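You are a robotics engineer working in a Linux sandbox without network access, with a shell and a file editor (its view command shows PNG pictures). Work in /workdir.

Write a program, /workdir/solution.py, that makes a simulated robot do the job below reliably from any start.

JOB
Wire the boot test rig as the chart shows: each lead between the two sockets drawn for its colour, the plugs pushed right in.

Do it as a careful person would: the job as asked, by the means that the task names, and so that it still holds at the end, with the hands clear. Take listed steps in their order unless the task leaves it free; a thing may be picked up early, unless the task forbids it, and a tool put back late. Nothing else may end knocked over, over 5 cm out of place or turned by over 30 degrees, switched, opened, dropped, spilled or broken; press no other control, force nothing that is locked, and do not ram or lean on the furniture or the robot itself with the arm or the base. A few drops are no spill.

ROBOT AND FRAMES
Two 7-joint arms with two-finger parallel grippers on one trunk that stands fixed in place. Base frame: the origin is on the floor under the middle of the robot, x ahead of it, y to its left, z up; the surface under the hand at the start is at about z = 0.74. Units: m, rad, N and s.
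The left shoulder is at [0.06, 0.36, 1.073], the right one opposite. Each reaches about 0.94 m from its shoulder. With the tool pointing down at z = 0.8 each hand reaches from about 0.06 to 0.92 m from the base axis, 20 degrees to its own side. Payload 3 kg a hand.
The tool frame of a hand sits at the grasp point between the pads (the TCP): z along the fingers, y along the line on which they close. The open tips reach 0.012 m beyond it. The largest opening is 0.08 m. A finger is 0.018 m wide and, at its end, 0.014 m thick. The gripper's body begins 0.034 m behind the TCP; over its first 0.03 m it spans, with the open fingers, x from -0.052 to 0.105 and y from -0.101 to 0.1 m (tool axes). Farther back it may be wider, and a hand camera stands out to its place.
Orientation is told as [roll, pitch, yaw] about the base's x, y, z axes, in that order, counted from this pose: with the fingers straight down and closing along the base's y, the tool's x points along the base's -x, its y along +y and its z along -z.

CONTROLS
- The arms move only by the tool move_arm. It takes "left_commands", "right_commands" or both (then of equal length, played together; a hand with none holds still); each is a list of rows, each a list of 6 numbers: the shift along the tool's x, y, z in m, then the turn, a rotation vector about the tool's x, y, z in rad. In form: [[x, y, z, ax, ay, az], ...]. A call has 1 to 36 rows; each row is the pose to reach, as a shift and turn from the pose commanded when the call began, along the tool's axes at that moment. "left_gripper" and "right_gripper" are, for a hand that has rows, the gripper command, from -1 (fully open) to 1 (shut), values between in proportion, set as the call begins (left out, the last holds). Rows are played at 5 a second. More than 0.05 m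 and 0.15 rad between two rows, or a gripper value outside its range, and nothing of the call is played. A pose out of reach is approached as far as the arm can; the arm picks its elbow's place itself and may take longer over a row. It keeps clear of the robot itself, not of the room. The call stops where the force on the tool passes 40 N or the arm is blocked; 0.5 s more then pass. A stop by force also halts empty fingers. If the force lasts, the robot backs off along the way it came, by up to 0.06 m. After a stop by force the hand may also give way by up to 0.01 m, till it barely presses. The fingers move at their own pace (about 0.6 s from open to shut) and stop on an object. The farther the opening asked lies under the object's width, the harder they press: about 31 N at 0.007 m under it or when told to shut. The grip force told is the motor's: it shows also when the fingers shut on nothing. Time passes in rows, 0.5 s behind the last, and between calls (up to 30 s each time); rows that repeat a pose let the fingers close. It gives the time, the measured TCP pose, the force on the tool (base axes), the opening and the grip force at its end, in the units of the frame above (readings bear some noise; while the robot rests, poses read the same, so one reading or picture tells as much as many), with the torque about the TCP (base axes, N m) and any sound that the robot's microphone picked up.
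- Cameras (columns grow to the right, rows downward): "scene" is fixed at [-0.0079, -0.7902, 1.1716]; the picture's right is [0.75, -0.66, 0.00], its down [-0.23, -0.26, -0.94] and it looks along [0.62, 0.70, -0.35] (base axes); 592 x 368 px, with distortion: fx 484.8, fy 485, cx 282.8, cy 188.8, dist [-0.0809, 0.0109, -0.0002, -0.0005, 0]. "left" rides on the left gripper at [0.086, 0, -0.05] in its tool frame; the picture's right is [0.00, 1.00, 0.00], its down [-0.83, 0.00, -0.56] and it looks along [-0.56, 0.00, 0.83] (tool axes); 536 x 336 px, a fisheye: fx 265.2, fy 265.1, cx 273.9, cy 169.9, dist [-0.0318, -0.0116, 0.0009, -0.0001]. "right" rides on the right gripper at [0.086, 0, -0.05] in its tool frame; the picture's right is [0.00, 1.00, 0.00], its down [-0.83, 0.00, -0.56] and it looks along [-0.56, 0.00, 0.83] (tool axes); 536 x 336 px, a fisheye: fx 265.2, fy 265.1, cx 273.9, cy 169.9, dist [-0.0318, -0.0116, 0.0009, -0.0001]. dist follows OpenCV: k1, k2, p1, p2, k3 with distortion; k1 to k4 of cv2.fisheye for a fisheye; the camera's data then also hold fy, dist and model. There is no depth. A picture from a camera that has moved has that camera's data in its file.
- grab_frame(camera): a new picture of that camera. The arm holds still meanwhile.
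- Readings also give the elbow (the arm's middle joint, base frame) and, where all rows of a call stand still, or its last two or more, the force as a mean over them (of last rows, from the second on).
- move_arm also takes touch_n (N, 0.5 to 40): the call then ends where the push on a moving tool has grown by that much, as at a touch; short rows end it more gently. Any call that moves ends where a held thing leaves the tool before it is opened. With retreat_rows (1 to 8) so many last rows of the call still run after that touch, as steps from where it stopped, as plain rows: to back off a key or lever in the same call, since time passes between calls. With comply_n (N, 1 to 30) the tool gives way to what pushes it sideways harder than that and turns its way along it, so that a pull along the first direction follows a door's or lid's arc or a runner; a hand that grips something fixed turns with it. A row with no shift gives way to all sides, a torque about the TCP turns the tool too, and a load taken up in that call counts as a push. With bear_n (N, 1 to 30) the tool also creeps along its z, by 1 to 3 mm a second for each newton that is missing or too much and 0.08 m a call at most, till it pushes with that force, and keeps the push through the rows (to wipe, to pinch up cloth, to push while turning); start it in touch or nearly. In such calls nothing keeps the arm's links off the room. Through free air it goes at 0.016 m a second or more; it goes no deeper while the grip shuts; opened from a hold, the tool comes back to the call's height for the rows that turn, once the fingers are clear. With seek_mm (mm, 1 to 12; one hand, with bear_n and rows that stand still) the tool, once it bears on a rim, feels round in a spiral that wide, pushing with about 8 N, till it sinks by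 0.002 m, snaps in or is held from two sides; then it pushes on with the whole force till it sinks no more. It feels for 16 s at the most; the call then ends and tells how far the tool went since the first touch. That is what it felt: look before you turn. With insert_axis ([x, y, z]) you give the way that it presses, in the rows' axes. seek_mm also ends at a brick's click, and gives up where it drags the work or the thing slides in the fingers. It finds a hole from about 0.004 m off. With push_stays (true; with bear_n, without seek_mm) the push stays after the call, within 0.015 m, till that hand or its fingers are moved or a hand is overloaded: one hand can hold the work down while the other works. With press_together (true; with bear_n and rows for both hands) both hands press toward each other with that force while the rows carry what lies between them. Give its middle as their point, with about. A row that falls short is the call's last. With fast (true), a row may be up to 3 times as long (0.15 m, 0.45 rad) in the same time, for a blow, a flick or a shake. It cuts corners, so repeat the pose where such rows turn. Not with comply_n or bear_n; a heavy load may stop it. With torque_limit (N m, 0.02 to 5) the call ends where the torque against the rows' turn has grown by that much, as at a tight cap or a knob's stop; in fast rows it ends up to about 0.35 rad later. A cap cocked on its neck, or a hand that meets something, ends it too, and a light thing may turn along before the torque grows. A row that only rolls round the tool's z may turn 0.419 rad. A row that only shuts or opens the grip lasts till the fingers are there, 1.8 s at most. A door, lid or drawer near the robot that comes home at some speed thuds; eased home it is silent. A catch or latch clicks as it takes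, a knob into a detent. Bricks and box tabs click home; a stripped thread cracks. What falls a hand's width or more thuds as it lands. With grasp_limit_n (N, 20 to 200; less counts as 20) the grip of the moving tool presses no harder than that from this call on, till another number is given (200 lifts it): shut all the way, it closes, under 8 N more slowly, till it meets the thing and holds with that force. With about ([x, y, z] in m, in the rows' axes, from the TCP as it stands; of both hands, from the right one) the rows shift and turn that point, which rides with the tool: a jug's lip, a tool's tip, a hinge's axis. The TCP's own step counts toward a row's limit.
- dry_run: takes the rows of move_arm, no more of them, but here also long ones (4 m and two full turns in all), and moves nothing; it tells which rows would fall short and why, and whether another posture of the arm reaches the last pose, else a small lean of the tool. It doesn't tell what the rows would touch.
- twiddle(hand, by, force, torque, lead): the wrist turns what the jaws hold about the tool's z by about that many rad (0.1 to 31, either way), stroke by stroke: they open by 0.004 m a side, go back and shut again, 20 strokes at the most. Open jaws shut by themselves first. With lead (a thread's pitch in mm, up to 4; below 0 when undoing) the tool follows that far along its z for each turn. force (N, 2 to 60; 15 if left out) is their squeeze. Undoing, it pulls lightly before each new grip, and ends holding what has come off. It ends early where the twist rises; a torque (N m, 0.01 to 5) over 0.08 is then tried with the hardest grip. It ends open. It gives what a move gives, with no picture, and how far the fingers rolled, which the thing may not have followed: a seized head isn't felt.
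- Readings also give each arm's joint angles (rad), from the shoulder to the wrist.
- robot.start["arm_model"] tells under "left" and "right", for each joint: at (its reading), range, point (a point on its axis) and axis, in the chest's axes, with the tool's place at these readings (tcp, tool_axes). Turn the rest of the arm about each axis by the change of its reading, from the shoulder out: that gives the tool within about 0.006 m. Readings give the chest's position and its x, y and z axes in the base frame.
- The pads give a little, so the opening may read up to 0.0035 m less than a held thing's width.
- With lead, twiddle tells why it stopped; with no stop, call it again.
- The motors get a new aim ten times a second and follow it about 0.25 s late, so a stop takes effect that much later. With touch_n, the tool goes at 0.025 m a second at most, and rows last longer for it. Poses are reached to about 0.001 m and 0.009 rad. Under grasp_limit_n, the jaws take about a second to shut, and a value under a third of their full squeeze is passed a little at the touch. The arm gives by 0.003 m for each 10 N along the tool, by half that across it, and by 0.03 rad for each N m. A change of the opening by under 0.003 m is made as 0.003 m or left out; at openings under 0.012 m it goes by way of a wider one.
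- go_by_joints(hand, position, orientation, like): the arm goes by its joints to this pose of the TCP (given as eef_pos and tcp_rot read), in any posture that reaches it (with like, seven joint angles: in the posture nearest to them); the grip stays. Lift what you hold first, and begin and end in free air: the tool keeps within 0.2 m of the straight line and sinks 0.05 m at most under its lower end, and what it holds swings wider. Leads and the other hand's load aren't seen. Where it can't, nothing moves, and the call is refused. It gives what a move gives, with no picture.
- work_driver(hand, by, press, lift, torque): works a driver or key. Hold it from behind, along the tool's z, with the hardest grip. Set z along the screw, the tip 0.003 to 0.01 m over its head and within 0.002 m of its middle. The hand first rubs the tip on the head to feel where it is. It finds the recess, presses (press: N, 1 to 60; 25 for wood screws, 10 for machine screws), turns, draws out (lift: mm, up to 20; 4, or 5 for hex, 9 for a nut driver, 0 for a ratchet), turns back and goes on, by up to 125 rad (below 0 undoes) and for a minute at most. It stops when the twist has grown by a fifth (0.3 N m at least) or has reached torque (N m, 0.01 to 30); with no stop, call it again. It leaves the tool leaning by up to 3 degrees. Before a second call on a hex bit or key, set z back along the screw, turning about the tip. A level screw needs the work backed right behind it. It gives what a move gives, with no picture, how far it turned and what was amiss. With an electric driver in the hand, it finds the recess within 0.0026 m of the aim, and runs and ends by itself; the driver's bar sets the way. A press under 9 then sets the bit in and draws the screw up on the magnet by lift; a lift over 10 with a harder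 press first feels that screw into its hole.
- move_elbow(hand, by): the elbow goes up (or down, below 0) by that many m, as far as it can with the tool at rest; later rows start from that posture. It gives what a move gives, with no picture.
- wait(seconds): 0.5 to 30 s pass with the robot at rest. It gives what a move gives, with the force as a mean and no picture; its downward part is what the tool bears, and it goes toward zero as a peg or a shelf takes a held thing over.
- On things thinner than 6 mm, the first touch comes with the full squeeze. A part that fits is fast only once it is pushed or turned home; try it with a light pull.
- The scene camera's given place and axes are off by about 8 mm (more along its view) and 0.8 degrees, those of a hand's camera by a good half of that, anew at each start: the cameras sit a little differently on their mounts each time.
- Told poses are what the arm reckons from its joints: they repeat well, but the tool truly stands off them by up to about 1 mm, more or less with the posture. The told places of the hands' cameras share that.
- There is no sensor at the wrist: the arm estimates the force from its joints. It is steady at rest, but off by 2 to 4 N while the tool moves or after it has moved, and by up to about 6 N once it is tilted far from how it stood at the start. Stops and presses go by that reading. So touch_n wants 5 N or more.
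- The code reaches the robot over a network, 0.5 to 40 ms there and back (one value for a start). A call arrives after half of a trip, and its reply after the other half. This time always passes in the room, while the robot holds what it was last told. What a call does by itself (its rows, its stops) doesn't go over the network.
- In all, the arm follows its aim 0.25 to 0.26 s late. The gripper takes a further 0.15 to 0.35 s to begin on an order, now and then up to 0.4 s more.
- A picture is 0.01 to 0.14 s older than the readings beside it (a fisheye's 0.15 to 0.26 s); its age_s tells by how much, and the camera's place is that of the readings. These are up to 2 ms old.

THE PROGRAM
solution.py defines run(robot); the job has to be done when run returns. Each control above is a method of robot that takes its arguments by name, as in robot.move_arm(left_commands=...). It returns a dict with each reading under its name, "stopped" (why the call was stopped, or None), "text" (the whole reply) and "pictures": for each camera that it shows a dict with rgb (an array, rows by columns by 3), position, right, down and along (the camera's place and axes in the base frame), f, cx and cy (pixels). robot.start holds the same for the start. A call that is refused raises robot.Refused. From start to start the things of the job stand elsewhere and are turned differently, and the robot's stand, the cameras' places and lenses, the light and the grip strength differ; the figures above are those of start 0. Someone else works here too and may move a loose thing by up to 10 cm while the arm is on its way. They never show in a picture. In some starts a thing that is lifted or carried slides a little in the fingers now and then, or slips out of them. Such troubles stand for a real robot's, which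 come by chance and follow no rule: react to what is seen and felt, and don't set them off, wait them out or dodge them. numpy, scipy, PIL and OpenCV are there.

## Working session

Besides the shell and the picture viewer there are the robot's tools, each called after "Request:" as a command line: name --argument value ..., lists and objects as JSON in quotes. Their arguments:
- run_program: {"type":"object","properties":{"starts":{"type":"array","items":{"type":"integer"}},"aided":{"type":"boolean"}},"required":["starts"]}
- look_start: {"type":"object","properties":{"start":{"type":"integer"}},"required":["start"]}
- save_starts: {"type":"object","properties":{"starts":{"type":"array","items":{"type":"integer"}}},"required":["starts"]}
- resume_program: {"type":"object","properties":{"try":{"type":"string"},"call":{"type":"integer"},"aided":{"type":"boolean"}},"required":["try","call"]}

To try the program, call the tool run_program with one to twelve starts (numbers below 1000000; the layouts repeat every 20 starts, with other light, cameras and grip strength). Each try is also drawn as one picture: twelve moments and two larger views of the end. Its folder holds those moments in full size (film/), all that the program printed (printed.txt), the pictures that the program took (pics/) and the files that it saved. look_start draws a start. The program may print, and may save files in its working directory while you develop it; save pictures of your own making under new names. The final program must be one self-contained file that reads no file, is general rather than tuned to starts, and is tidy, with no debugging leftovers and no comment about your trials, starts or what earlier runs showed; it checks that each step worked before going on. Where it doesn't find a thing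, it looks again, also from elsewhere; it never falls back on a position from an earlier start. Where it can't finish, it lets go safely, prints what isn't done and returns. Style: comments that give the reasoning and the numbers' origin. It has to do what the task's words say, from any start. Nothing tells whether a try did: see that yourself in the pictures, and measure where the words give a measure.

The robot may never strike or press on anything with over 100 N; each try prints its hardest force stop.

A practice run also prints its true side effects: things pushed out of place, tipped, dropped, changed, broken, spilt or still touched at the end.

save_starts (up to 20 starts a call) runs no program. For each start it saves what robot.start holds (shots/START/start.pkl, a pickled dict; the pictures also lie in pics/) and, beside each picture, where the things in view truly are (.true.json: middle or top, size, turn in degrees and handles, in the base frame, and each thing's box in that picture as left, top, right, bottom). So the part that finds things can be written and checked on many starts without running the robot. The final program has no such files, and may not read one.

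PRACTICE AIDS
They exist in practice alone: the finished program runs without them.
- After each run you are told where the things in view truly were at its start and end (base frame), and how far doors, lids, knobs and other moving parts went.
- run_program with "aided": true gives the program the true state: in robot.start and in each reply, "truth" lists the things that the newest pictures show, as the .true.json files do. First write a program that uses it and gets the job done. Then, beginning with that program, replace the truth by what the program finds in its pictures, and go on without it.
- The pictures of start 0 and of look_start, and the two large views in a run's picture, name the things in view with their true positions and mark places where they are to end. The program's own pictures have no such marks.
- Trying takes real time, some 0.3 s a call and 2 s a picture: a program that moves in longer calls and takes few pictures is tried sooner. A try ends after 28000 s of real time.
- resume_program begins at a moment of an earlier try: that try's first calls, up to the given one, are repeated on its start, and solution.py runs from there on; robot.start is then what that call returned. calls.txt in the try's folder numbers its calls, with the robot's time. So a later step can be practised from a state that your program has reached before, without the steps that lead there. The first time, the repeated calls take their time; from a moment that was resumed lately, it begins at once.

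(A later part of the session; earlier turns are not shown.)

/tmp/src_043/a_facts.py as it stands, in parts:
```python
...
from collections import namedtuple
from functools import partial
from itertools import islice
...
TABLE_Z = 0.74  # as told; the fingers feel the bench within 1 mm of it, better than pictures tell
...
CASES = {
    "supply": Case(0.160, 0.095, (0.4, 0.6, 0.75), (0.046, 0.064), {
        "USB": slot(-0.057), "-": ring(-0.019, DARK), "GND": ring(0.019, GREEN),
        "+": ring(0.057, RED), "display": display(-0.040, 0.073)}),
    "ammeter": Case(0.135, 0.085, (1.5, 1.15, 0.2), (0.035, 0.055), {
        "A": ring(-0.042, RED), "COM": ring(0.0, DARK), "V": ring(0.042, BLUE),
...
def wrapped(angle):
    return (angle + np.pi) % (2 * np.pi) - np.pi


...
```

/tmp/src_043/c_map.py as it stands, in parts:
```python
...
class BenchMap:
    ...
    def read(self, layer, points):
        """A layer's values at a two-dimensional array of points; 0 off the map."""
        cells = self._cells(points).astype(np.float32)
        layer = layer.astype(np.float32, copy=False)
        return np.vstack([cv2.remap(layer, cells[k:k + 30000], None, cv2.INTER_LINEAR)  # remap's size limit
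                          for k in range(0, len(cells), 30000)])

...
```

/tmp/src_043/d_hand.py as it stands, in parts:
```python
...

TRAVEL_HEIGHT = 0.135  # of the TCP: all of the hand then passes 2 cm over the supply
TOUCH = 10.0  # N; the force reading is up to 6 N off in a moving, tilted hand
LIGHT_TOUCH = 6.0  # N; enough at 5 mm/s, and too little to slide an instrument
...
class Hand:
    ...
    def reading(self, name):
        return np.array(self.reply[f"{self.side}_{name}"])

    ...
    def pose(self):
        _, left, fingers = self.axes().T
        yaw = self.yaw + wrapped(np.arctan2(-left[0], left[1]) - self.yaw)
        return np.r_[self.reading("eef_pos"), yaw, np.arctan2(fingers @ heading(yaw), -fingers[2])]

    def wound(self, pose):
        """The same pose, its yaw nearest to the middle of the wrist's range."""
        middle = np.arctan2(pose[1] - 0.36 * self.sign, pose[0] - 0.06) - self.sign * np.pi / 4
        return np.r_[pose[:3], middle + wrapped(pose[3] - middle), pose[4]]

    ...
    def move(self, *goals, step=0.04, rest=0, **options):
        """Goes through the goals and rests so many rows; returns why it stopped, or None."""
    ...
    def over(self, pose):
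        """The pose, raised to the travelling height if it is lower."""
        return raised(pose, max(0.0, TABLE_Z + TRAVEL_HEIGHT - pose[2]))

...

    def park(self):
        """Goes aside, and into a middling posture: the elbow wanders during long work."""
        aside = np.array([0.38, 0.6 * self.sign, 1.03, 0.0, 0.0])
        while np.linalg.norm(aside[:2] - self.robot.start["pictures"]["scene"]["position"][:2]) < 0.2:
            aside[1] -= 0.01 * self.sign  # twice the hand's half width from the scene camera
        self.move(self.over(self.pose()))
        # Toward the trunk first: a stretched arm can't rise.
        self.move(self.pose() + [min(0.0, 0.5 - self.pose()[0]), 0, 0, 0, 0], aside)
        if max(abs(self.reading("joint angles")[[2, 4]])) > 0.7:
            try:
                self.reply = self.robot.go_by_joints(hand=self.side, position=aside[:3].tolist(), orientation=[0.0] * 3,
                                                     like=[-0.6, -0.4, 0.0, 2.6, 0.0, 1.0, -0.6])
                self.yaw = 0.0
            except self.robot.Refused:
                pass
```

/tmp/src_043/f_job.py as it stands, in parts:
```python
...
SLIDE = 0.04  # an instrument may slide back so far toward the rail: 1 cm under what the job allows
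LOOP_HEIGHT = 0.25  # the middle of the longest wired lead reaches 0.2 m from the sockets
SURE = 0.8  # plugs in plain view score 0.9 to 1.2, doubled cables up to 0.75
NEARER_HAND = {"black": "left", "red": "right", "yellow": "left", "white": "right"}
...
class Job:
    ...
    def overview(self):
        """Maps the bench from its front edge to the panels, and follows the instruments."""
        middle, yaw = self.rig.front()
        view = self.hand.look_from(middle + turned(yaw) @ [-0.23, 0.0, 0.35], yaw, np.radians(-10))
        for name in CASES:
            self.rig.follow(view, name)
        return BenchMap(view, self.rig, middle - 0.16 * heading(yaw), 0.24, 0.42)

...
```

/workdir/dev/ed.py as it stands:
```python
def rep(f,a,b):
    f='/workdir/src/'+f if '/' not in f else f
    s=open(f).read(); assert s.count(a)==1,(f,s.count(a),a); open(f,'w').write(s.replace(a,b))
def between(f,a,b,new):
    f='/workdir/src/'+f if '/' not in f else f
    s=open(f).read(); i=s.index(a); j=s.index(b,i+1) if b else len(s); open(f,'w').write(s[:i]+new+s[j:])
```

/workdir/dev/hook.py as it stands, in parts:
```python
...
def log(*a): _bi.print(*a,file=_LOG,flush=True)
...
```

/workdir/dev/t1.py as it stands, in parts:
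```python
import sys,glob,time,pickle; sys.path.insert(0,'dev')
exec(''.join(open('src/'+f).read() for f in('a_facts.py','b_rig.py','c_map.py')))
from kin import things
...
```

```bash
cd /workdir && python - <<'P'
exec(open('dev/ed.py').read())
between('d_hand.py','    def park(',None,'''    def unwind(self):
        """Returns to a middling posture, if the tool is high enough to swing about on the way.

        The first and third joint are nearly in line, so they drift toward opposite ends of their ranges.
        """
        x, y, z = self.reading("eef_pos").tolist()
        if z > TABLE_Z + LOOP_HEIGHT and max(abs(self.reading("joint angles")[[2, 4]])) > 0.7:
            inward = float(np.arctan2(SHOULDER[1] - y * self.sign, x - SHOULDER[0]))
            with suppress(self.robot.Refused):
                self.reply = self.robot.go_by_joints(
                    hand=self.side, position=[x, y, z], orientation=self.reading("tcp_rot").tolist(),
                    like=[inward, -0.2, 0.0, 2.4, 0.0, 1.0, inward])
                self.yaw = wrapped(self.yaw)

    def park(self):
        """Goes aside, out of the other arm's way."""
        aside = np.array([0.38, 0.6 * self.sign, 1.03, 0.0, 0.0])
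        while np.linalg.norm(aside[:2] - self.robot.start["pictures"]["scene"]["position"][:2]) < 0.2:
            aside[1] -= 0.01 * self.sign  # twice the hand's half width from the scene camera
        self.move(self.over(self.pose()))
        # Toward the trunk first: a stretched arm can't rise.
        self.move(self.pose() + [min(0.0, 0.5 - self.pose()[0]), 0, 0, 0, 0], aside)
        self.unwind()
''')
rep('d_hand.py','np.arctan2(pose[1] - 0.36 * self.sign, pose[0] - 0.06)','np.arctan2(pose[1] - SHOULDER[1] * self.sign, pose[0] - SHOULDER[0])')
rep('d_hand.py','TRAVEL_HEIGHT = 0.135 ','SHOULDER = (0.06, 0.36)  # the left one, as told\nTRAVEL_HEIGHT = 0.135 ')
rep('d_hand.py','TOUCH = 10.0  #','LOOP_HEIGHT = 0.25  # the middle of the longest wired lead reaches 0.2 m from the sockets\nTOUCH = 10.0  #')
rep('f_job.py','LOOP_HEIGHT = 0.25  # the middle of the longest wired lead reaches 0.2 m from the sockets\n','')
rep('a_facts.py','from functools','from contextlib import suppress\nfrom functools')
rep('f_job.py','''np.radians(-10))
        for name in CASES:''','''np.radians(-10))
        self.hand.unwind()
        for name in CASES:''')
P
cat > dev/sh.sh <<'P'
#!/bin/bash
# sh.sh dir from to [width]
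sed -n "$2,$3p" /workdir/runs/$1/log.txt | sed -E 's/ T\[[^]]*\]//; s/\{.touch_n.: /t/; s/ +/ /g; s/ \((left|right)\): touch//; s/ [0-9]+\.[0-9] [lr] n/ n/; s/([[ -])0\./\1./g; s/, /,/g' | cut -c1-${4:-120}
P
chmod +x dev/sh.sh; n=$(grep -n "^FEEL_IN" runs/043_start6010/log.txt | tail -1 | cut -d: -f1); dev/sh.sh 043_start6010 $((n-16)) $((n+50))
```

```text
 #474 PIC s089_right_close_view
PLUG_IN <white [.376,-.214] -19 s1.14 n50> ((dock USB)) right (dock USB)
TOUCH_DOWN [.37,-.211,.755,-.329,.436] .0250
 #476 n10 {'right_gripper': .38} p[.37,-.2116,.8755] r[.0,-.43,-.33] F[-.7,-.9,1.4] w0.0252 
 #477 n22 t10.0} p[.3697,-.2117,.7684] r[-.0,-.44,-.34] F[-.4,-.1,-.4] w0.0252 
 #478 n17 t6.0} p[.3694,-.2114,.7547] r[-.0,-.44,-.33] F[-.4,-.5,-.5] w0.0252 STOP 15
 #479 n4 {'right_gripper': 1.0} p[.3694,-.2114,.7547] r[-.0,-.44,-.33] F[-.5,-.3,-.4] w0.0152 
INSERT (dock USB) white .0000
 #480 n36 t8.0} p[.4159,-.2412,.8752] r[-.0,-.44,-.3] F[-.5,-.6,-.9] w0.0148 
 #481 n15 t8.0} p[.4691,-.2765,.8755] r[-.0,-.43,-.27] F[-1.5,.1,.7] w0.0148 
 #482 PIC s090_right_insert
 follow dock -> True .82 dz .1
 #483 n7 p[.5012,-.2857,.8143] r[.0,-.44,-.27] F[-.8,-1.2,-.2] w0.0148 
 #484 PIC s091_right_insert
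 follow dock -> True .72 dz .5
 #485 n8 t10.0} p[.5218,-.2908,.7853] r[.0,-.44,-.27] F[-.6,-.5,.2] w0.0148 
FEEL_IN [.545,-.297,.786,-.269,.436]
 #486 n3 t10.0} p[.5304,-.2888,.7863] r[.0,-.44,-.27] F[-2.0,-.7,-.5] w0.0148 
 #487 n19 t6.0} p[.5371,-.2901,.7862] r[.0,-.44,-.27] F[-1.7,-.9,.5] w0.0148 STOP 10
 #488 n4 p[.5329,-.2938,.7857] r[.0,-.44,-.27] F[-.5,-.6,-.9] w0.0148 
 #489 n16 t6.0} p[.5358,-.2949,.7856] r[.0,-.44,-.27] F[-1.5,-.4,-.3] w0.0148 STOP 7
 #490 n3 p[.5333,-.2941,.7883] r[-.01,-.44,-.27] F[-1.0,-.5,.0] w0.0148 
 #491 n15 t6.0} p[.5359,-.2945,.7878] r[-.0,-.44,-.27] F[-.6,-.9,.3] w0.0148 STOP 7
 #492 n3 p[.5322,-.2948,.7844] r[.0,-.44,-.27] F[-.7,.0,.4] w0.0148 
 #493 n16 t6.0} p[.5376,-.2959,.7838] r[.0,-.44,-.27] F[-1.5,-.8,-1.4] w0.0148 STOP 8
 felt True [ 1.9 -.6 -2.1]
PRESS (dock USB) white .0211
 #494 n2 p[.5379,-.2961,.7839] r[.0,-.44,-.27] F[-7.4,.0,.0] w0.0148 
 #495 n2 p[.5389,-.2965,.7839] r[.0,-.43,-.27] F[-11.2,.7,.7] w0.0148 
 #496 n8 p[.539,-.2966,.7838] r[-.0,-.44,-.27] F[-8.9,1.0,3.1] w0.0148 
 #497 n8 p[.5412,-.2991,.7837] r[-.0,-.43,-.27] F[-8.6,1.0,.5] w0.0148 
 #498 n8 p[.5445,-.3004,.7833] r[-.0,-.43,-.27] F[-10.0,-1.6,.9] w0.0148 
 #499 n8 p[.5453,-.3017,.7834] r[-.0,-.43,-.27] F[-11.6,-2.3,-.9] w0.0148 
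 #500 PIC s092_right_press
 follow dock -> True .52 dz .7
 #501 n8 p[.546,-.3041,.7832] r[-.0,-.43,-.23] F[-9.9,-1.5,-2.1] w0.0148 
 #502 n8 p[.5462,-.3046,.7834] r[-.0,-.43,-.23] F[-16.7,-.8,2.7] w0.0148 
 #503 n8 p[.5488,-.3067,.7835] r[-.01,-.42,-.23] F[-15.8,-4.6,1.2] w0.0148 
 #504 n8 p[.55,-.3078,.7836] r[-.01,-.43,-.23] F[-17.4,-2.0,.1] w0.0148 
 #505 n8 p[.5526,-.3104,.7833] r[-.01,-.42,-.23] F[-20.6,-5.4,-1.4] w0.0148 
 #506 PIC s093_right_press
 follow dock -> True .52 dz .4
 #507 n8 p[.5551,-.3136,.7835] r[-.01,-.43,-.2] F[-16.8,-5.2,.6] w0.0148 
 #508 n8 p[.5577,-.3161,.7835] r[-.01,-.42,-.17] F[-18.0,-5.9,-.7] w0.0148 
 #509 PIC s094_right_press
 follow dock -> True .52 dz .5
 #510 n8 p[.5609,-.3193,.7833] r[-.01,-.42,-.13] F[-17.0,-7.9,-.3] w0.0148 
 #511 n8 p[.5632,-.3205,.7835] r[-.01,-.42,-.12] F[-19.0,-6.7,.9] w0.0148 
 #512 PIC s095_right_press
 follow dock -> True .52 dz .1
 #513 n8 p[.5639,-.3214,.7836] r[-.01,-.42,-.09] F[-23.0,-3.4,.9] w0.0148 
 #514 n8 p[.5654,-.3217,.7836] r[-.01,-.42,-.08] F[-30.4,-2.2,1.0] w0.0148 
 #515 n8 p[.5666,-.3219,.7836] r[-.01,-.42,-.08] F[-29.9,-1.3,3.1] w0.0148 
 #516 PIC s096_right_press
 follow dock -> True .55 dz .9
 #517 n2 p[.5665,-.3219,.7834] r[-.01,-.43,-.08] F[-2.8,-2.6,-3.9] w0.0148 
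 press -> True 
 draw_back (dock USB) white -> None (0.0064 .0000 .0262)
 #518 n4 {'right_gripper': .3} p[.5665,-.322,.7834] r[-.01,-.43,-.08] F[-.9,.0,.5] w0.0278 
 #519 n19 t8.0} p[.567,-.3215,.8773] r[.0,-.44,-.09] F[-1.0,-.4,.8] w0.0278 
WITHDRAW
 #520 n25 t8.0,'right_gripper': -1.0} p[.5271,-.3218,.99] r[.0,-.44,-.09] F[-.5,-.4,1.1] w0.0799 
 #521 n8 {'right_gripper': -1.0} p[.5441,-.3699,.8869] r[-.0,.09,-.07] F[-.3,.8,-.3] w0.0799 
 #522 PIC s097_right_gap
 follow dock -> True .82 dz .6
 plug_gap (dock USB) white -> .0055 
 gap (dock USB) white -> .0055 
```

```bash
cd /workdir && n=$(grep -n "869.3" runs/043_start6006/log.txt | head -1 | cut -d: -f1); m=$(head -$n runs/043_start6006/log.txt | grep -n "^PRESS" | tail -1 | cut -d: -f1); dev/sh.sh 043_start6006 $((m-2)) $((n+42)) | grep -vE "PIC|follow" | sed 's/ w0.015.//'
```

```text
 #381 n12 t6.0} p[.5781,-.2599,.7873] r[-.0,-.43,-.26] F[-1.2,-1.4,.2] STOP 10
 felt True [6.8 .9 1.8]
PRESS (dock USB) white .0163
 #382 n2 p[.5786,-.2603,.7874] r[-.0,-.43,-.26] F[-8.8,3.2,3.6] 
 #383 n8 p[.5786,-.2602,.7876] r[-.01,-.43,-.26] F[-9.1,2.0,2.6] 
 #384 n8 p[.5796,-.2606,.7875] r[-.01,-.43,-.26] F[-9.0,2.5,3.2] 
 #385 n8 p[.5818,-.2618,.7871] r[-.0,-.43,-.26] F[-9.1,.7,1.3] 
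 #386 n8 p[.5853,-.263,.7869] r[-.0,-.43,-.26] F[-8.7,-1.4,-.7] 
 #387 n8 p[.5877,-.2641,.7867] r[-.0,-.43,-.26] F[-9.2,-1.7,-1.0] 
 #389 n8 p[.5884,-.2651,.7869] r[-.01,-.43,-.23] F[-9.2,-.3,-.5] 
 #390 n8 p[.5901,-.2672,.7865] r[-.01,-.43,-.23] F[-9.9,-1.1,-.8] 
 #391 n8 p[.5918,-.2692,.7864] r[-.01,-.43,-.23] F[-11.5,-2.4,-1.5] 
 #392 n8 p[.5941,-.2713,.7862] r[-.01,-.43,-.23] F[-13.3,-2.3,-1.4] 
 #394 n8 p[.5964,-.2734,.7861] r[-.01,-.43,-.19] F[-13.8,-3.3,-1.6] 
 #395 n8 p[.5996,-.2758,.7859] r[-.01,-.43,-.17] F[-13.3,-3.5,-1.2] 
 #397 n8 p[.6021,-.2774,.7857] r[-.0,-.43,-.13] F[-13.6,-2.4,-1.2] 
 #398 n8 p[.6057,-.2778,.7859] r[-.01,-.43,-.12] F[-12.0,-5.1,-1.7] 
 #400 n8 p[.6091,-.2795,.7857] r[-.01,-.43,-.08] F[-9.5,-3.6,-.3] 
 #402 n8 p[.612,-.2806,.786] r[-.01,-.43,-.04] F[-11.3,-4.1,-1.3] 
 #403 n8 p[.6156,-.2813,.7856] r[-.01,-.43,-.03] F[-10.5,-4.0,-.6] 
 #405 n8 p[.6173,-.2813,.7855] r[-.01,-.43,.02] F[-7.4,-5.2,-2.4] HEARD snap 
 #406 n2 p[.6173,-.2813,.7854] r[-.01,-.43,.02] F[-5.9,-5.4,-1.9] 
 press -> True 
 #409 n2 p[.6169,-.2808,.7854] r[-.01,-.44,.02] F[-1.5,-3.6,-.4] 
 #411 n2 p[.6163,-.2805,.7854] r[-.01,-.44,.02] F[2.3,-3.3,-2.7] 
 #413 n2 p[.6159,-.28,.7853] r[-.01,-.44,.02] F[7.2,-2.1,-.9] 
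 #415 n2 p[.6141,-.2794,.7854] r[-.01,-.44,.02] F[7.7,.4,-.3] 
 #417 n2 p[.6114,-.2791,.7852] r[-.01,-.44,.03] F[8.8,1.7,-.1] 
 #419 n2 p[.6087,-.2789,.7853] r[-.01,-.44,.02] F[8.7,1.9,-.1] 
 #421 n2 p[.6057,-.2783,.7851] r[-.0,-.44,.03] F[8.9,2.6,.0] 
 #423 n2 p[.6029,-.278,.7852] r[-.01,-.44,.02] F[9.6,2.2,.3] 
 #425 n2 p[.6002,-.2771,.7854] r[-.01,-.44,.03] F[9.4,2.6,.2] 
 #427 n2 p[.5969,-.2768,.7852] r[-.01,-.44,.02] F[8.8,2.7,-.5] 
 #429 n2 p[.5934,-.2763,.7851] r[-.01,-.44,.03] F[7.3,3.7,1.0] 
 #431 n2 p[.5901,-.2759,.7854] r[-.01,-.44,.03] F[8.7,1.5,-1.0] 
```

```bash
cd /workdir && ls src dev && wc -l src/*.py && cat dev/mk.sh && cat src/a_facts.py src/d_hand.py
```

```text
dev:
ba.pkl
ba.py
base.py
base2.py
brief.sh
cal.py
cal2.py
callof.py
cam.py
crop.py
e1.py
e2.py
e3.py
e4.py
ed.py
fc.py
fe.py
fs.py
gp.py
hl.py
hook.py
ins.py
k1.py
k2.py
kin.py
kin_in.py
lay.py
ld.py
lib.py
lint.py
m1.py
m12.pkl
m2.py
mk.sh
mont.py
ov.py
pics.py
ps.py
ps2.py
raw.py
res.py
rk.py
seq.py
sh.sh
show.py
sum.sh
t1.py
t2.py
t3.py
t4.py
t5.py
t6.py
t7.py
t8.py
taps.py
td.py
tops.py
tw.py
usb.py
wedge.py
x1.py
x2.py
x3.py
zs.py

src:
a_facts.py
b_rig.py
c_map.py
d_hand.py
e_plan.py
f_job.py
  151 src/a_facts.py
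  308 src/b_rig.py
  327 src/c_map.py
  200 src/d_hand.py
  197 src/e_plan.py
  613 src/f_job.py
 1796 total
#!/bin/bash
# mk.sh [final]
cd /workdir; python - "$@" <<'P'
import glob,sys
s='\n'.join(open(f).read().rstrip('\n')+'\n' for f in sorted(glob.glob('src/*.py')))
if 'final' not in sys.argv: s+=open('dev/hook.py').read()
open('solution.py','w').write(s); compile(s,'s','exec')
P
wc -l solution.py
"""Wires the boot test rig: four leads, eight plugs, three instruments.

The hand cameras are first calibrated on the instruments' front panels. Then,
plug by plug: find it from above, grip it with the fingers leaning toward its
tip, push it into its socket till it snaps, and look whether it sits flush.
A plug that can't be gripped where it lies is raked or towed to a free place.
"""
from collections import namedtuple
from contextlib import suppress
from functools import partial
from itertools import islice

import cv2
import numpy as np
from scipy.optimize import least_squares, minimize
from scipy.spatial.transform import Rotation

UP = np.array([0.0, 0.0, 1.0])
TABLE_Z = 0.74  # as told; the fingers feel the bench within 1 mm of it, better than pictures tell

# ----------------------------------------------------------------------------
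# The rig. Lengths are in m, measured in rectified close-up pictures.
# ----------------------------------------------------------------------------

# The chart, with each lead's left socket first.
CHART = {
    "black": (("supply", "-"), ("dock", "-")),
    "red": (("supply", "+"), ("ammeter", "A")),
    "yellow": (("ammeter", "COM"), ("dock", "+")),
    "white": (("supply", "USB"), ("dock", "USB")),
}

# Paint, as red, green and blue relative to the light grey of a panel.
LIGHT, DARK = (1.0, 1.0, 1.0), (0.15, 0.15, 0.15)
RED, GREEN, BLUE = (1.0, 0.2, 0.2), (0.2, 0.7, 0.3), (0.15, 0.35, 1.0)

SOCKET_HEIGHT = 0.034
CASE_DEPTH = 0.160
# A mark on a panel: its middle (right of the panel's middle, over the bench) and size.
Mark = namedtuple("Mark", "right up width height round paint")
Case = namedtuple("Case", "width height paint knob marks")


def ring(right, paint):
    return Mark(right, SOCKET_HEIGHT, 0.017, 0.017, True, paint)


def slot(right):
    return Mark(right, SOCKET_HEIGHT, 0.0135, 0.006, False, DARK)


def display(right, up):
    return Mark(right, up, 0.061, 0.022, False, DARK)


CASES = {
    "supply": Case(0.160, 0.095, (0.4, 0.6, 0.75), (0.046, 0.064), {
        "USB": slot(-0.057), "-": ring(-0.019, DARK), "GND": ring(0.019, GREEN),
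        "+": ring(0.057, RED), "display": display(-0.040, 0.073)}),
    "ammeter": Case(0.135, 0.085, (1.5, 1.15, 0.2), (0.035, 0.055), {
        "A": ring(-0.042, RED), "COM": ring(0.0, DARK), "V": ring(0.042, BLUE),
        "display": display(-0.0275, 0.063)}),
    "dock": Case(0.140, 0.068, (0.35, 0.35, 0.35), None, {
        "+": ring(-0.044, RED), "-": ring(-0.002, DARK), "USB": slot(0.043)}),
}

# A plug is a metal pin, a body, and a tapered sleeve from which the cable runs.
# twist (rad): a round pin turns freely in its socket, a flat one only by its play.
Shape = namedtuple("Shape", "pin length width height twist")
BANANA = Shape(0.016, 0.030, 0.012, 0.012, 0.12)
USB = Shape(0.009, 0.028, 0.016, 0.008, 0.03)
SLEEVE = 0.009
SHAPES = {"black": BANANA, "red": BANANA, "yellow": BANANA, "white": USB}
LEAD_LENGTHS = {"black": 0.62, "red": 0.45, "yellow": 0.44, "white": 0.60}  # between the plugs' middles

# ----------------------------------------------------------------------------
# The gripper, in tool axes.
# ----------------------------------------------------------------------------

CAMERA = np.array([0.086, 0.0, -0.05])
CAMERA_AXES = np.array([[0.0, 1.0, 0.0], [-0.83, 0.0, -0.56], [-0.56, 0.0, 0.83]])  # right, down, along
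FINGER_TIP, FINGER_WIDTH, FINGER_THICKNESS = 0.012, 0.018, 0.014
FULL_OPENING = 0.08
# Boxes (x from, x to, half of y, z from, z to) round the body, the block on its
# back, the camera and the wrist: the told spans, split up after a side view.
HAND_BOXES = ((-0.020, 0.020, 0.101, -0.065, -0.034), (-0.031, 0.031, 0.106, -0.135, -0.065),
              (-0.052, -0.028, 0.017, -0.082, -0.046), (0.070, 0.105, 0.014, -0.086, -0.051),
              (-0.050, 0.050, 0.050, -0.210, -0.100))

# Leaning the fingers 25 degrees toward the plug's tip lifts the block 9 mm over
# the supply at a socket, and keeps the camera 2 cm over the bench at the grip.
LEAN = np.radians(25)
# From the front of the plug's body back to the TCP: the pads lie wholly on the
# body, and the finger tips stay 8 mm off the panel when the plug is home.
GRIP_BACK = 0.021
SIDE_GAP = 0.0045  # pad to plug before closing: three times the error of a sighting


class Setback(Exception):
    """A step didn't work; the job looks again and retries."""


class Caught(Exception):
    """The hand can't move away without dragging something along."""


def heading(yaw):
    return np.array([np.cos(yaw), np.sin(yaw), 0.0])


def turned(yaw):
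    """Axes ahead, left and up of something that heads this way."""
    c, s = np.cos(yaw), np.sin(yaw)
    return np.array([[c, -s, 0.0], [s, c, 0.0], [0.0, 0.0, 1.0]])


def tool_axes(yaw, lean):
    """The fingers lean from straight down toward the heading; the camera is behind them."""
    c, s = np.cos(lean), np.sin(lean)
    return turned(yaw) @ np.array([[-c, 0.0, s], [0.0, 1.0, 0.0], [-s, 0.0, -c]])


def wrapped(angle):
    return (angle + np.pi) % (2 * np.pi) - np.pi


def tip_drop(lean):
    """How far the lowest edge of the leaning fingers is under the TCP."""
    return FINGER_TIP * np.cos(lean) + FINGER_WIDTH / 2 * abs(np.sin(lean))


def ramp(values, zero, one):
    return np.clip((values - zero) / (one - zero), 0.0, 1.0).astype(np.float32)


def lattice(*spans, step):
    """Points that fill a box, borders included, at most a step apart."""
    ticks = [np.linspace(a, b, int(np.ceil((b - a) / step - 1e-6)) + 1) for a, b in spans]
    return np.stack(np.meshgrid(*ticks, indexing="ij"), -1).reshape(-1, len(spans))


def finger_points(opening):
    """Points on each of the two fingers: its tip, and its thicker root."""
    inner = opening / 2
    finger = np.vstack([lattice((-0.01, 0.01), (inner, inner + FINGER_THICKNESS), (-0.007, FINGER_TIP), step=0.007),
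                        lattice((-0.011, 0.011), (inner, inner + 0.027), (-0.034, -0.018), step=0.01)])
    return finger, finger * [1, -1, 1]


def disc(radius):
    return cv2.getStructuringElement(cv2.MORPH_ELLIPSE, (2 * radius + 1, 2 * radius + 1))

# ----------------------------------------------------------------------------
# The arms. A pose is (x, y, z, yaw, lean) of the TCP.
# ----------------------------------------------------------------------------

SHOULDER = (0.06, 0.36)  # the left one, as told
TRAVEL_HEIGHT = 0.135  # of the TCP: all of the hand then passes 2 cm over the supply
LOOP_HEIGHT = 0.25  # the middle of the longest wired lead reaches 0.2 m from the sockets
TOUCH = 10.0  # N; the force reading is up to 6 N off in a moving, tilted hand
LIGHT_TOUCH = 6.0  # N; enough at 5 mm/s, and too little to slide an instrument
SNAG = 8.0  # N on a carried lead: more than the reading drifts, less than drags an instrument
CREEP = 0.005  # m a row: the 0.025 m/s that a call with touch_n goes at most
GIVE = 0.00035  # m by which the arm gives to 1 N along a plug or the fingers
OUT_OF_REACH = "out of reach"


def raised(pose, by):
    return pose + [0, 0, by, 0, 0]


def advanced(pose, by):
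    return pose + np.r_[by * heading(pose[3]), 0, 0]


class Hand:
    """One arm, its gripper and its camera."""

    def __init__(self, robot, side, rig):
        self.robot, self.side, self.rig = robot, side, rig
        self.sign = 1 if side == "left" else -1
        self.mount = np.zeros(6)
        self.reply = robot.start
        self.yaw = 0.0  # counted on through whole turns, as the wrist winds up
        self.snapped = False

    def reading(self, name):
        return np.array(self.reply[f"{self.side}_{name}"])

    def axes(self):
        return Rotation.from_euler("xyz", self.reading("tcp_rot")).as_matrix() @ tool_axes(0, 0)

    def pose(self):
        _, left, fingers = self.axes().T
        yaw = self.yaw + wrapped(np.arctan2(-left[0], left[1]) - self.yaw)
        return np.r_[self.reading("eef_pos"), yaw, np.arctan2(fingers @ heading(yaw), -fingers[2])]

    def wound(self, pose):
        """The same pose, its yaw nearest to the middle of the wrist's range."""
        middle = np.arctan2(pose[1] - SHOULDER[1] * self.sign, pose[0] - SHOULDER[0]) - self.sign * np.pi / 4
        return np.r_[pose[:3], middle + wrapped(pose[3] - middle), pose[4]]

    def track(self, goals, step, turn):
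        """(place, axes, yaw) for each row from the measured pose through the goals."""
        now = self.pose()
        roll = Rotation.from_matrix(tool_axes(*now[3:]).T @ self.axes()).as_rotvec()
        track = []
        for goal in goals:
            way = goal - now
            angle = np.linalg.norm(way[3:]) + np.linalg.norm(roll)
            count = 1 + int(max(np.linalg.norm(way[:3]) / step, angle / turn))
            for share in np.arange(1, count + 1) / count:
                pose = now + share * way
                axes = tool_axes(*pose[3:]) @ Rotation.from_rotvec((1 - share) * roll).as_matrix()
                track.append((pose[:3], axes, pose[3]))
            now, roll = goal, np.zeros(3)
        return track

    def rows(self, track, place, axes):
        """The track as rows of move_arm; turns are counted on beyond half a turn."""
        rows, last = [], np.zeros(3)
        for to, turned_to, _ in track:
            turn = Rotation.from_matrix(axes.T @ turned_to).as_rotvec()
            long_way = turn * (1 - 2 * np.pi / max(np.linalg.norm(turn), 1e-6))
            last = min(turn, long_way, key=lambda turn: np.linalg.norm(turn - last))
            rows.append(np.r_[(to - place) @ axes, last].tolist())
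        return {f"{self.side}_commands": rows}

    def play(self, **arguments):
        """One call of move_arm; returns why it stopped, or None."""
        self.reply = self.robot.move_arm(**arguments)
        self.snapped |= "snap" in str(self.reply.get("heard"))
        return self.reply["stopped"]

    def move(self, *goals, step=0.04, rest=0, **options):
        """Goes through the goals and rests so many rows; returns why it stopped, or None."""
        track = self.track(goals, step, 3 * step if step > 0.03 else 0.1)
        track += track[-1:] * rest
        place, axes = self.reading("eef_pos"), self.axes()
        while track:
            size = 36 if abs(track[:36][-1][2] - self.yaw) < 2.5 else 20  # a call turns by less than half a turn
            part, track = track[:size], track[size:]
            stopped = self.play(**self.rows(part, place, axes), **options)
            place, axes, self.yaw = part[-1]
            if not stopped and np.linalg.norm(self.reading("eef_pos") - place) > 0.012:
                stopped = OUT_OF_REACH
            if stopped:
                return stopped
        return None

    def go(self, *goals, **options):
        stopped = self.move(*goals, **options)
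        if stopped:
            raise Setback(f"the {self.side} hand stopped: {stopped}")

    def hold_still(self, rows, **options):
        return self.play(**{f"{self.side}_commands": [[0.0] * 6] * rows}, **options)

    def can_twist(self, angle):
        """Whether the end of the hand that sinks in this twist round its heading stays 5 mm off the instruments."""
        pose, points = self.pose(), HAND_POINTS @ self.axes().T
        twisted = Rotation.from_rotvec(angle * heading(pose[3])).apply(points)
        sinking = twisted[twisted[:, 2] < points[:, 2] - 0.0025]
        return not len(sinking) or self.rig.clearance(pose[:3] + sinking) > 0.005

    def shove(self, shift, turn=0.0, twist=0.0, pivot=None):
        """Shifts the commanded pose, so that a push that is on stays on.

        About the pivot, the hand meanwhile turns, and twists out and back twice: once each way if there is room.
        """
        pose, axes = self.pose(), self.axes()
        twists = [angle for angle in (twist, -twist) if angle and self.can_twist(angle)]
        shares = np.linspace(0.0, 1.0, 9 if twists else 3)[1:, None]
        turns = shares * turn * UP
        if twists:
            turns += np.where(shares < 0.5, twists[0], twists[-1]) * abs(np.sin(2 * np.pi * shares)) * heading(pose[3])
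        shifts = shares * shift + (0.0 if pivot is None else np.cross(turns, pose[:3] - pivot))
        return self.play(**{f"{self.side}_commands": np.c_[shifts @ axes, turns @ axes].tolist()})

    def push(self, way):
        """The force with which the hand pushes that way."""
        return -self.reading("wrist_force") @ way

    def ease(self, way):
        """Takes back a push, all but the 3 N that the reading may be off, so that the hand won't spring."""
        if self.push(way) > 5.0:
            self.shove(-way * (self.push(way) - 3.0) * GIVE)

    def fingers(self, opening):
        """The argument of move_arm for this opening."""
        return {f"{self.side}_gripper": float(1 - 2 * opening / FULL_OPENING)}

    def set_opening(self, opening):
        """Moves the fingers, which take up to 1.3 s, and returns their opening."""
        self.hold_still(4, **self.fingers(opening))
        return float(self.reading("gripper_width"))

    def over(self, pose):
        """The pose, raised to the travelling height if it is lower."""
        return raised(pose, max(0.0, TABLE_Z + TRAVEL_HEIGHT - pose[2]))

    def way_over(self, goal):
        """Straight up, which is always clear, and across to over the goal."""
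        return [self.over(self.pose()), self.over(self.wound(goal))]

    def reaches(self, *goals):
        """Whether the arm gets to each of these poses in turn, by way of the travelling height."""
        way = [self.over(self.pose())]
        for goal in map(self.wound, goals):
            way += [self.over(goal), goal, self.over(goal)]
        rows = self.rows(self.track(way[:-1], 0.3, 0.9), self.reading("eef_pos"), self.axes())
        try:
            return "every row is in reach" in self.robot.dry_run(**rows)["text"]
        except self.robot.Refused:
            return False

    def view(self):
        reply = self.robot.grab_frame(camera=self.side)
        self.snapped |= "snap" in str(reply.get("heard"))
        return View(reply["pictures"][self.side], self.mount, float(self.reading("gripper_width")))

    def look_from(self, camera, yaw, lean):
        """A picture from there, or from as near as the arm gets. Two rows of rest outlast its age."""
        goal = np.r_[camera - tool_axes(yaw, lean) @ CAMERA, yaw, lean]
        if self.move(*self.way_over(goal), rest=2, **self.fingers(FULL_OPENING)):
            self.hold_still(2)
        return self.view()

    def unwind(self):
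        """Returns to a middling posture, if the tool is high enough to swing about on the way.

        The first and third joint are nearly in line, so they drift toward opposite ends of their ranges.
        """
        x, y, z = self.reading("eef_pos").tolist()
        if z > TABLE_Z + LOOP_HEIGHT and max(abs(self.reading("joint angles")[[2, 4]])) > 0.7:
            inward = float(np.arctan2(SHOULDER[1] - y * self.sign, x - SHOULDER[0]))
            with suppress(self.robot.Refused):
                self.reply = self.robot.go_by_joints(
                    hand=self.side, position=[x, y, z], orientation=self.reading("tcp_rot").tolist(),
                    like=[inward, -0.2, 0.0, 2.4, 0.0, 1.0, inward])
                self.yaw = wrapped(self.yaw)

    def park(self):
        """Goes aside, out of the other arm's way."""
        aside = np.array([0.38, 0.6 * self.sign, 1.03, 0.0, 0.0])
        while np.linalg.norm(aside[:2] - self.robot.start["pictures"]["scene"]["position"][:2]) < 0.2:
            aside[1] -= 0.01 * self.sign  # twice the hand's half width from the scene camera
        self.move(self.over(self.pose()))
        # Toward the trunk first: a stretched arm can't rise.
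        self.move(self.pose() + [min(0.0, 0.5 - self.pose()[0]), 0, 0, 0, 0], aside)
        self.unwind()
```

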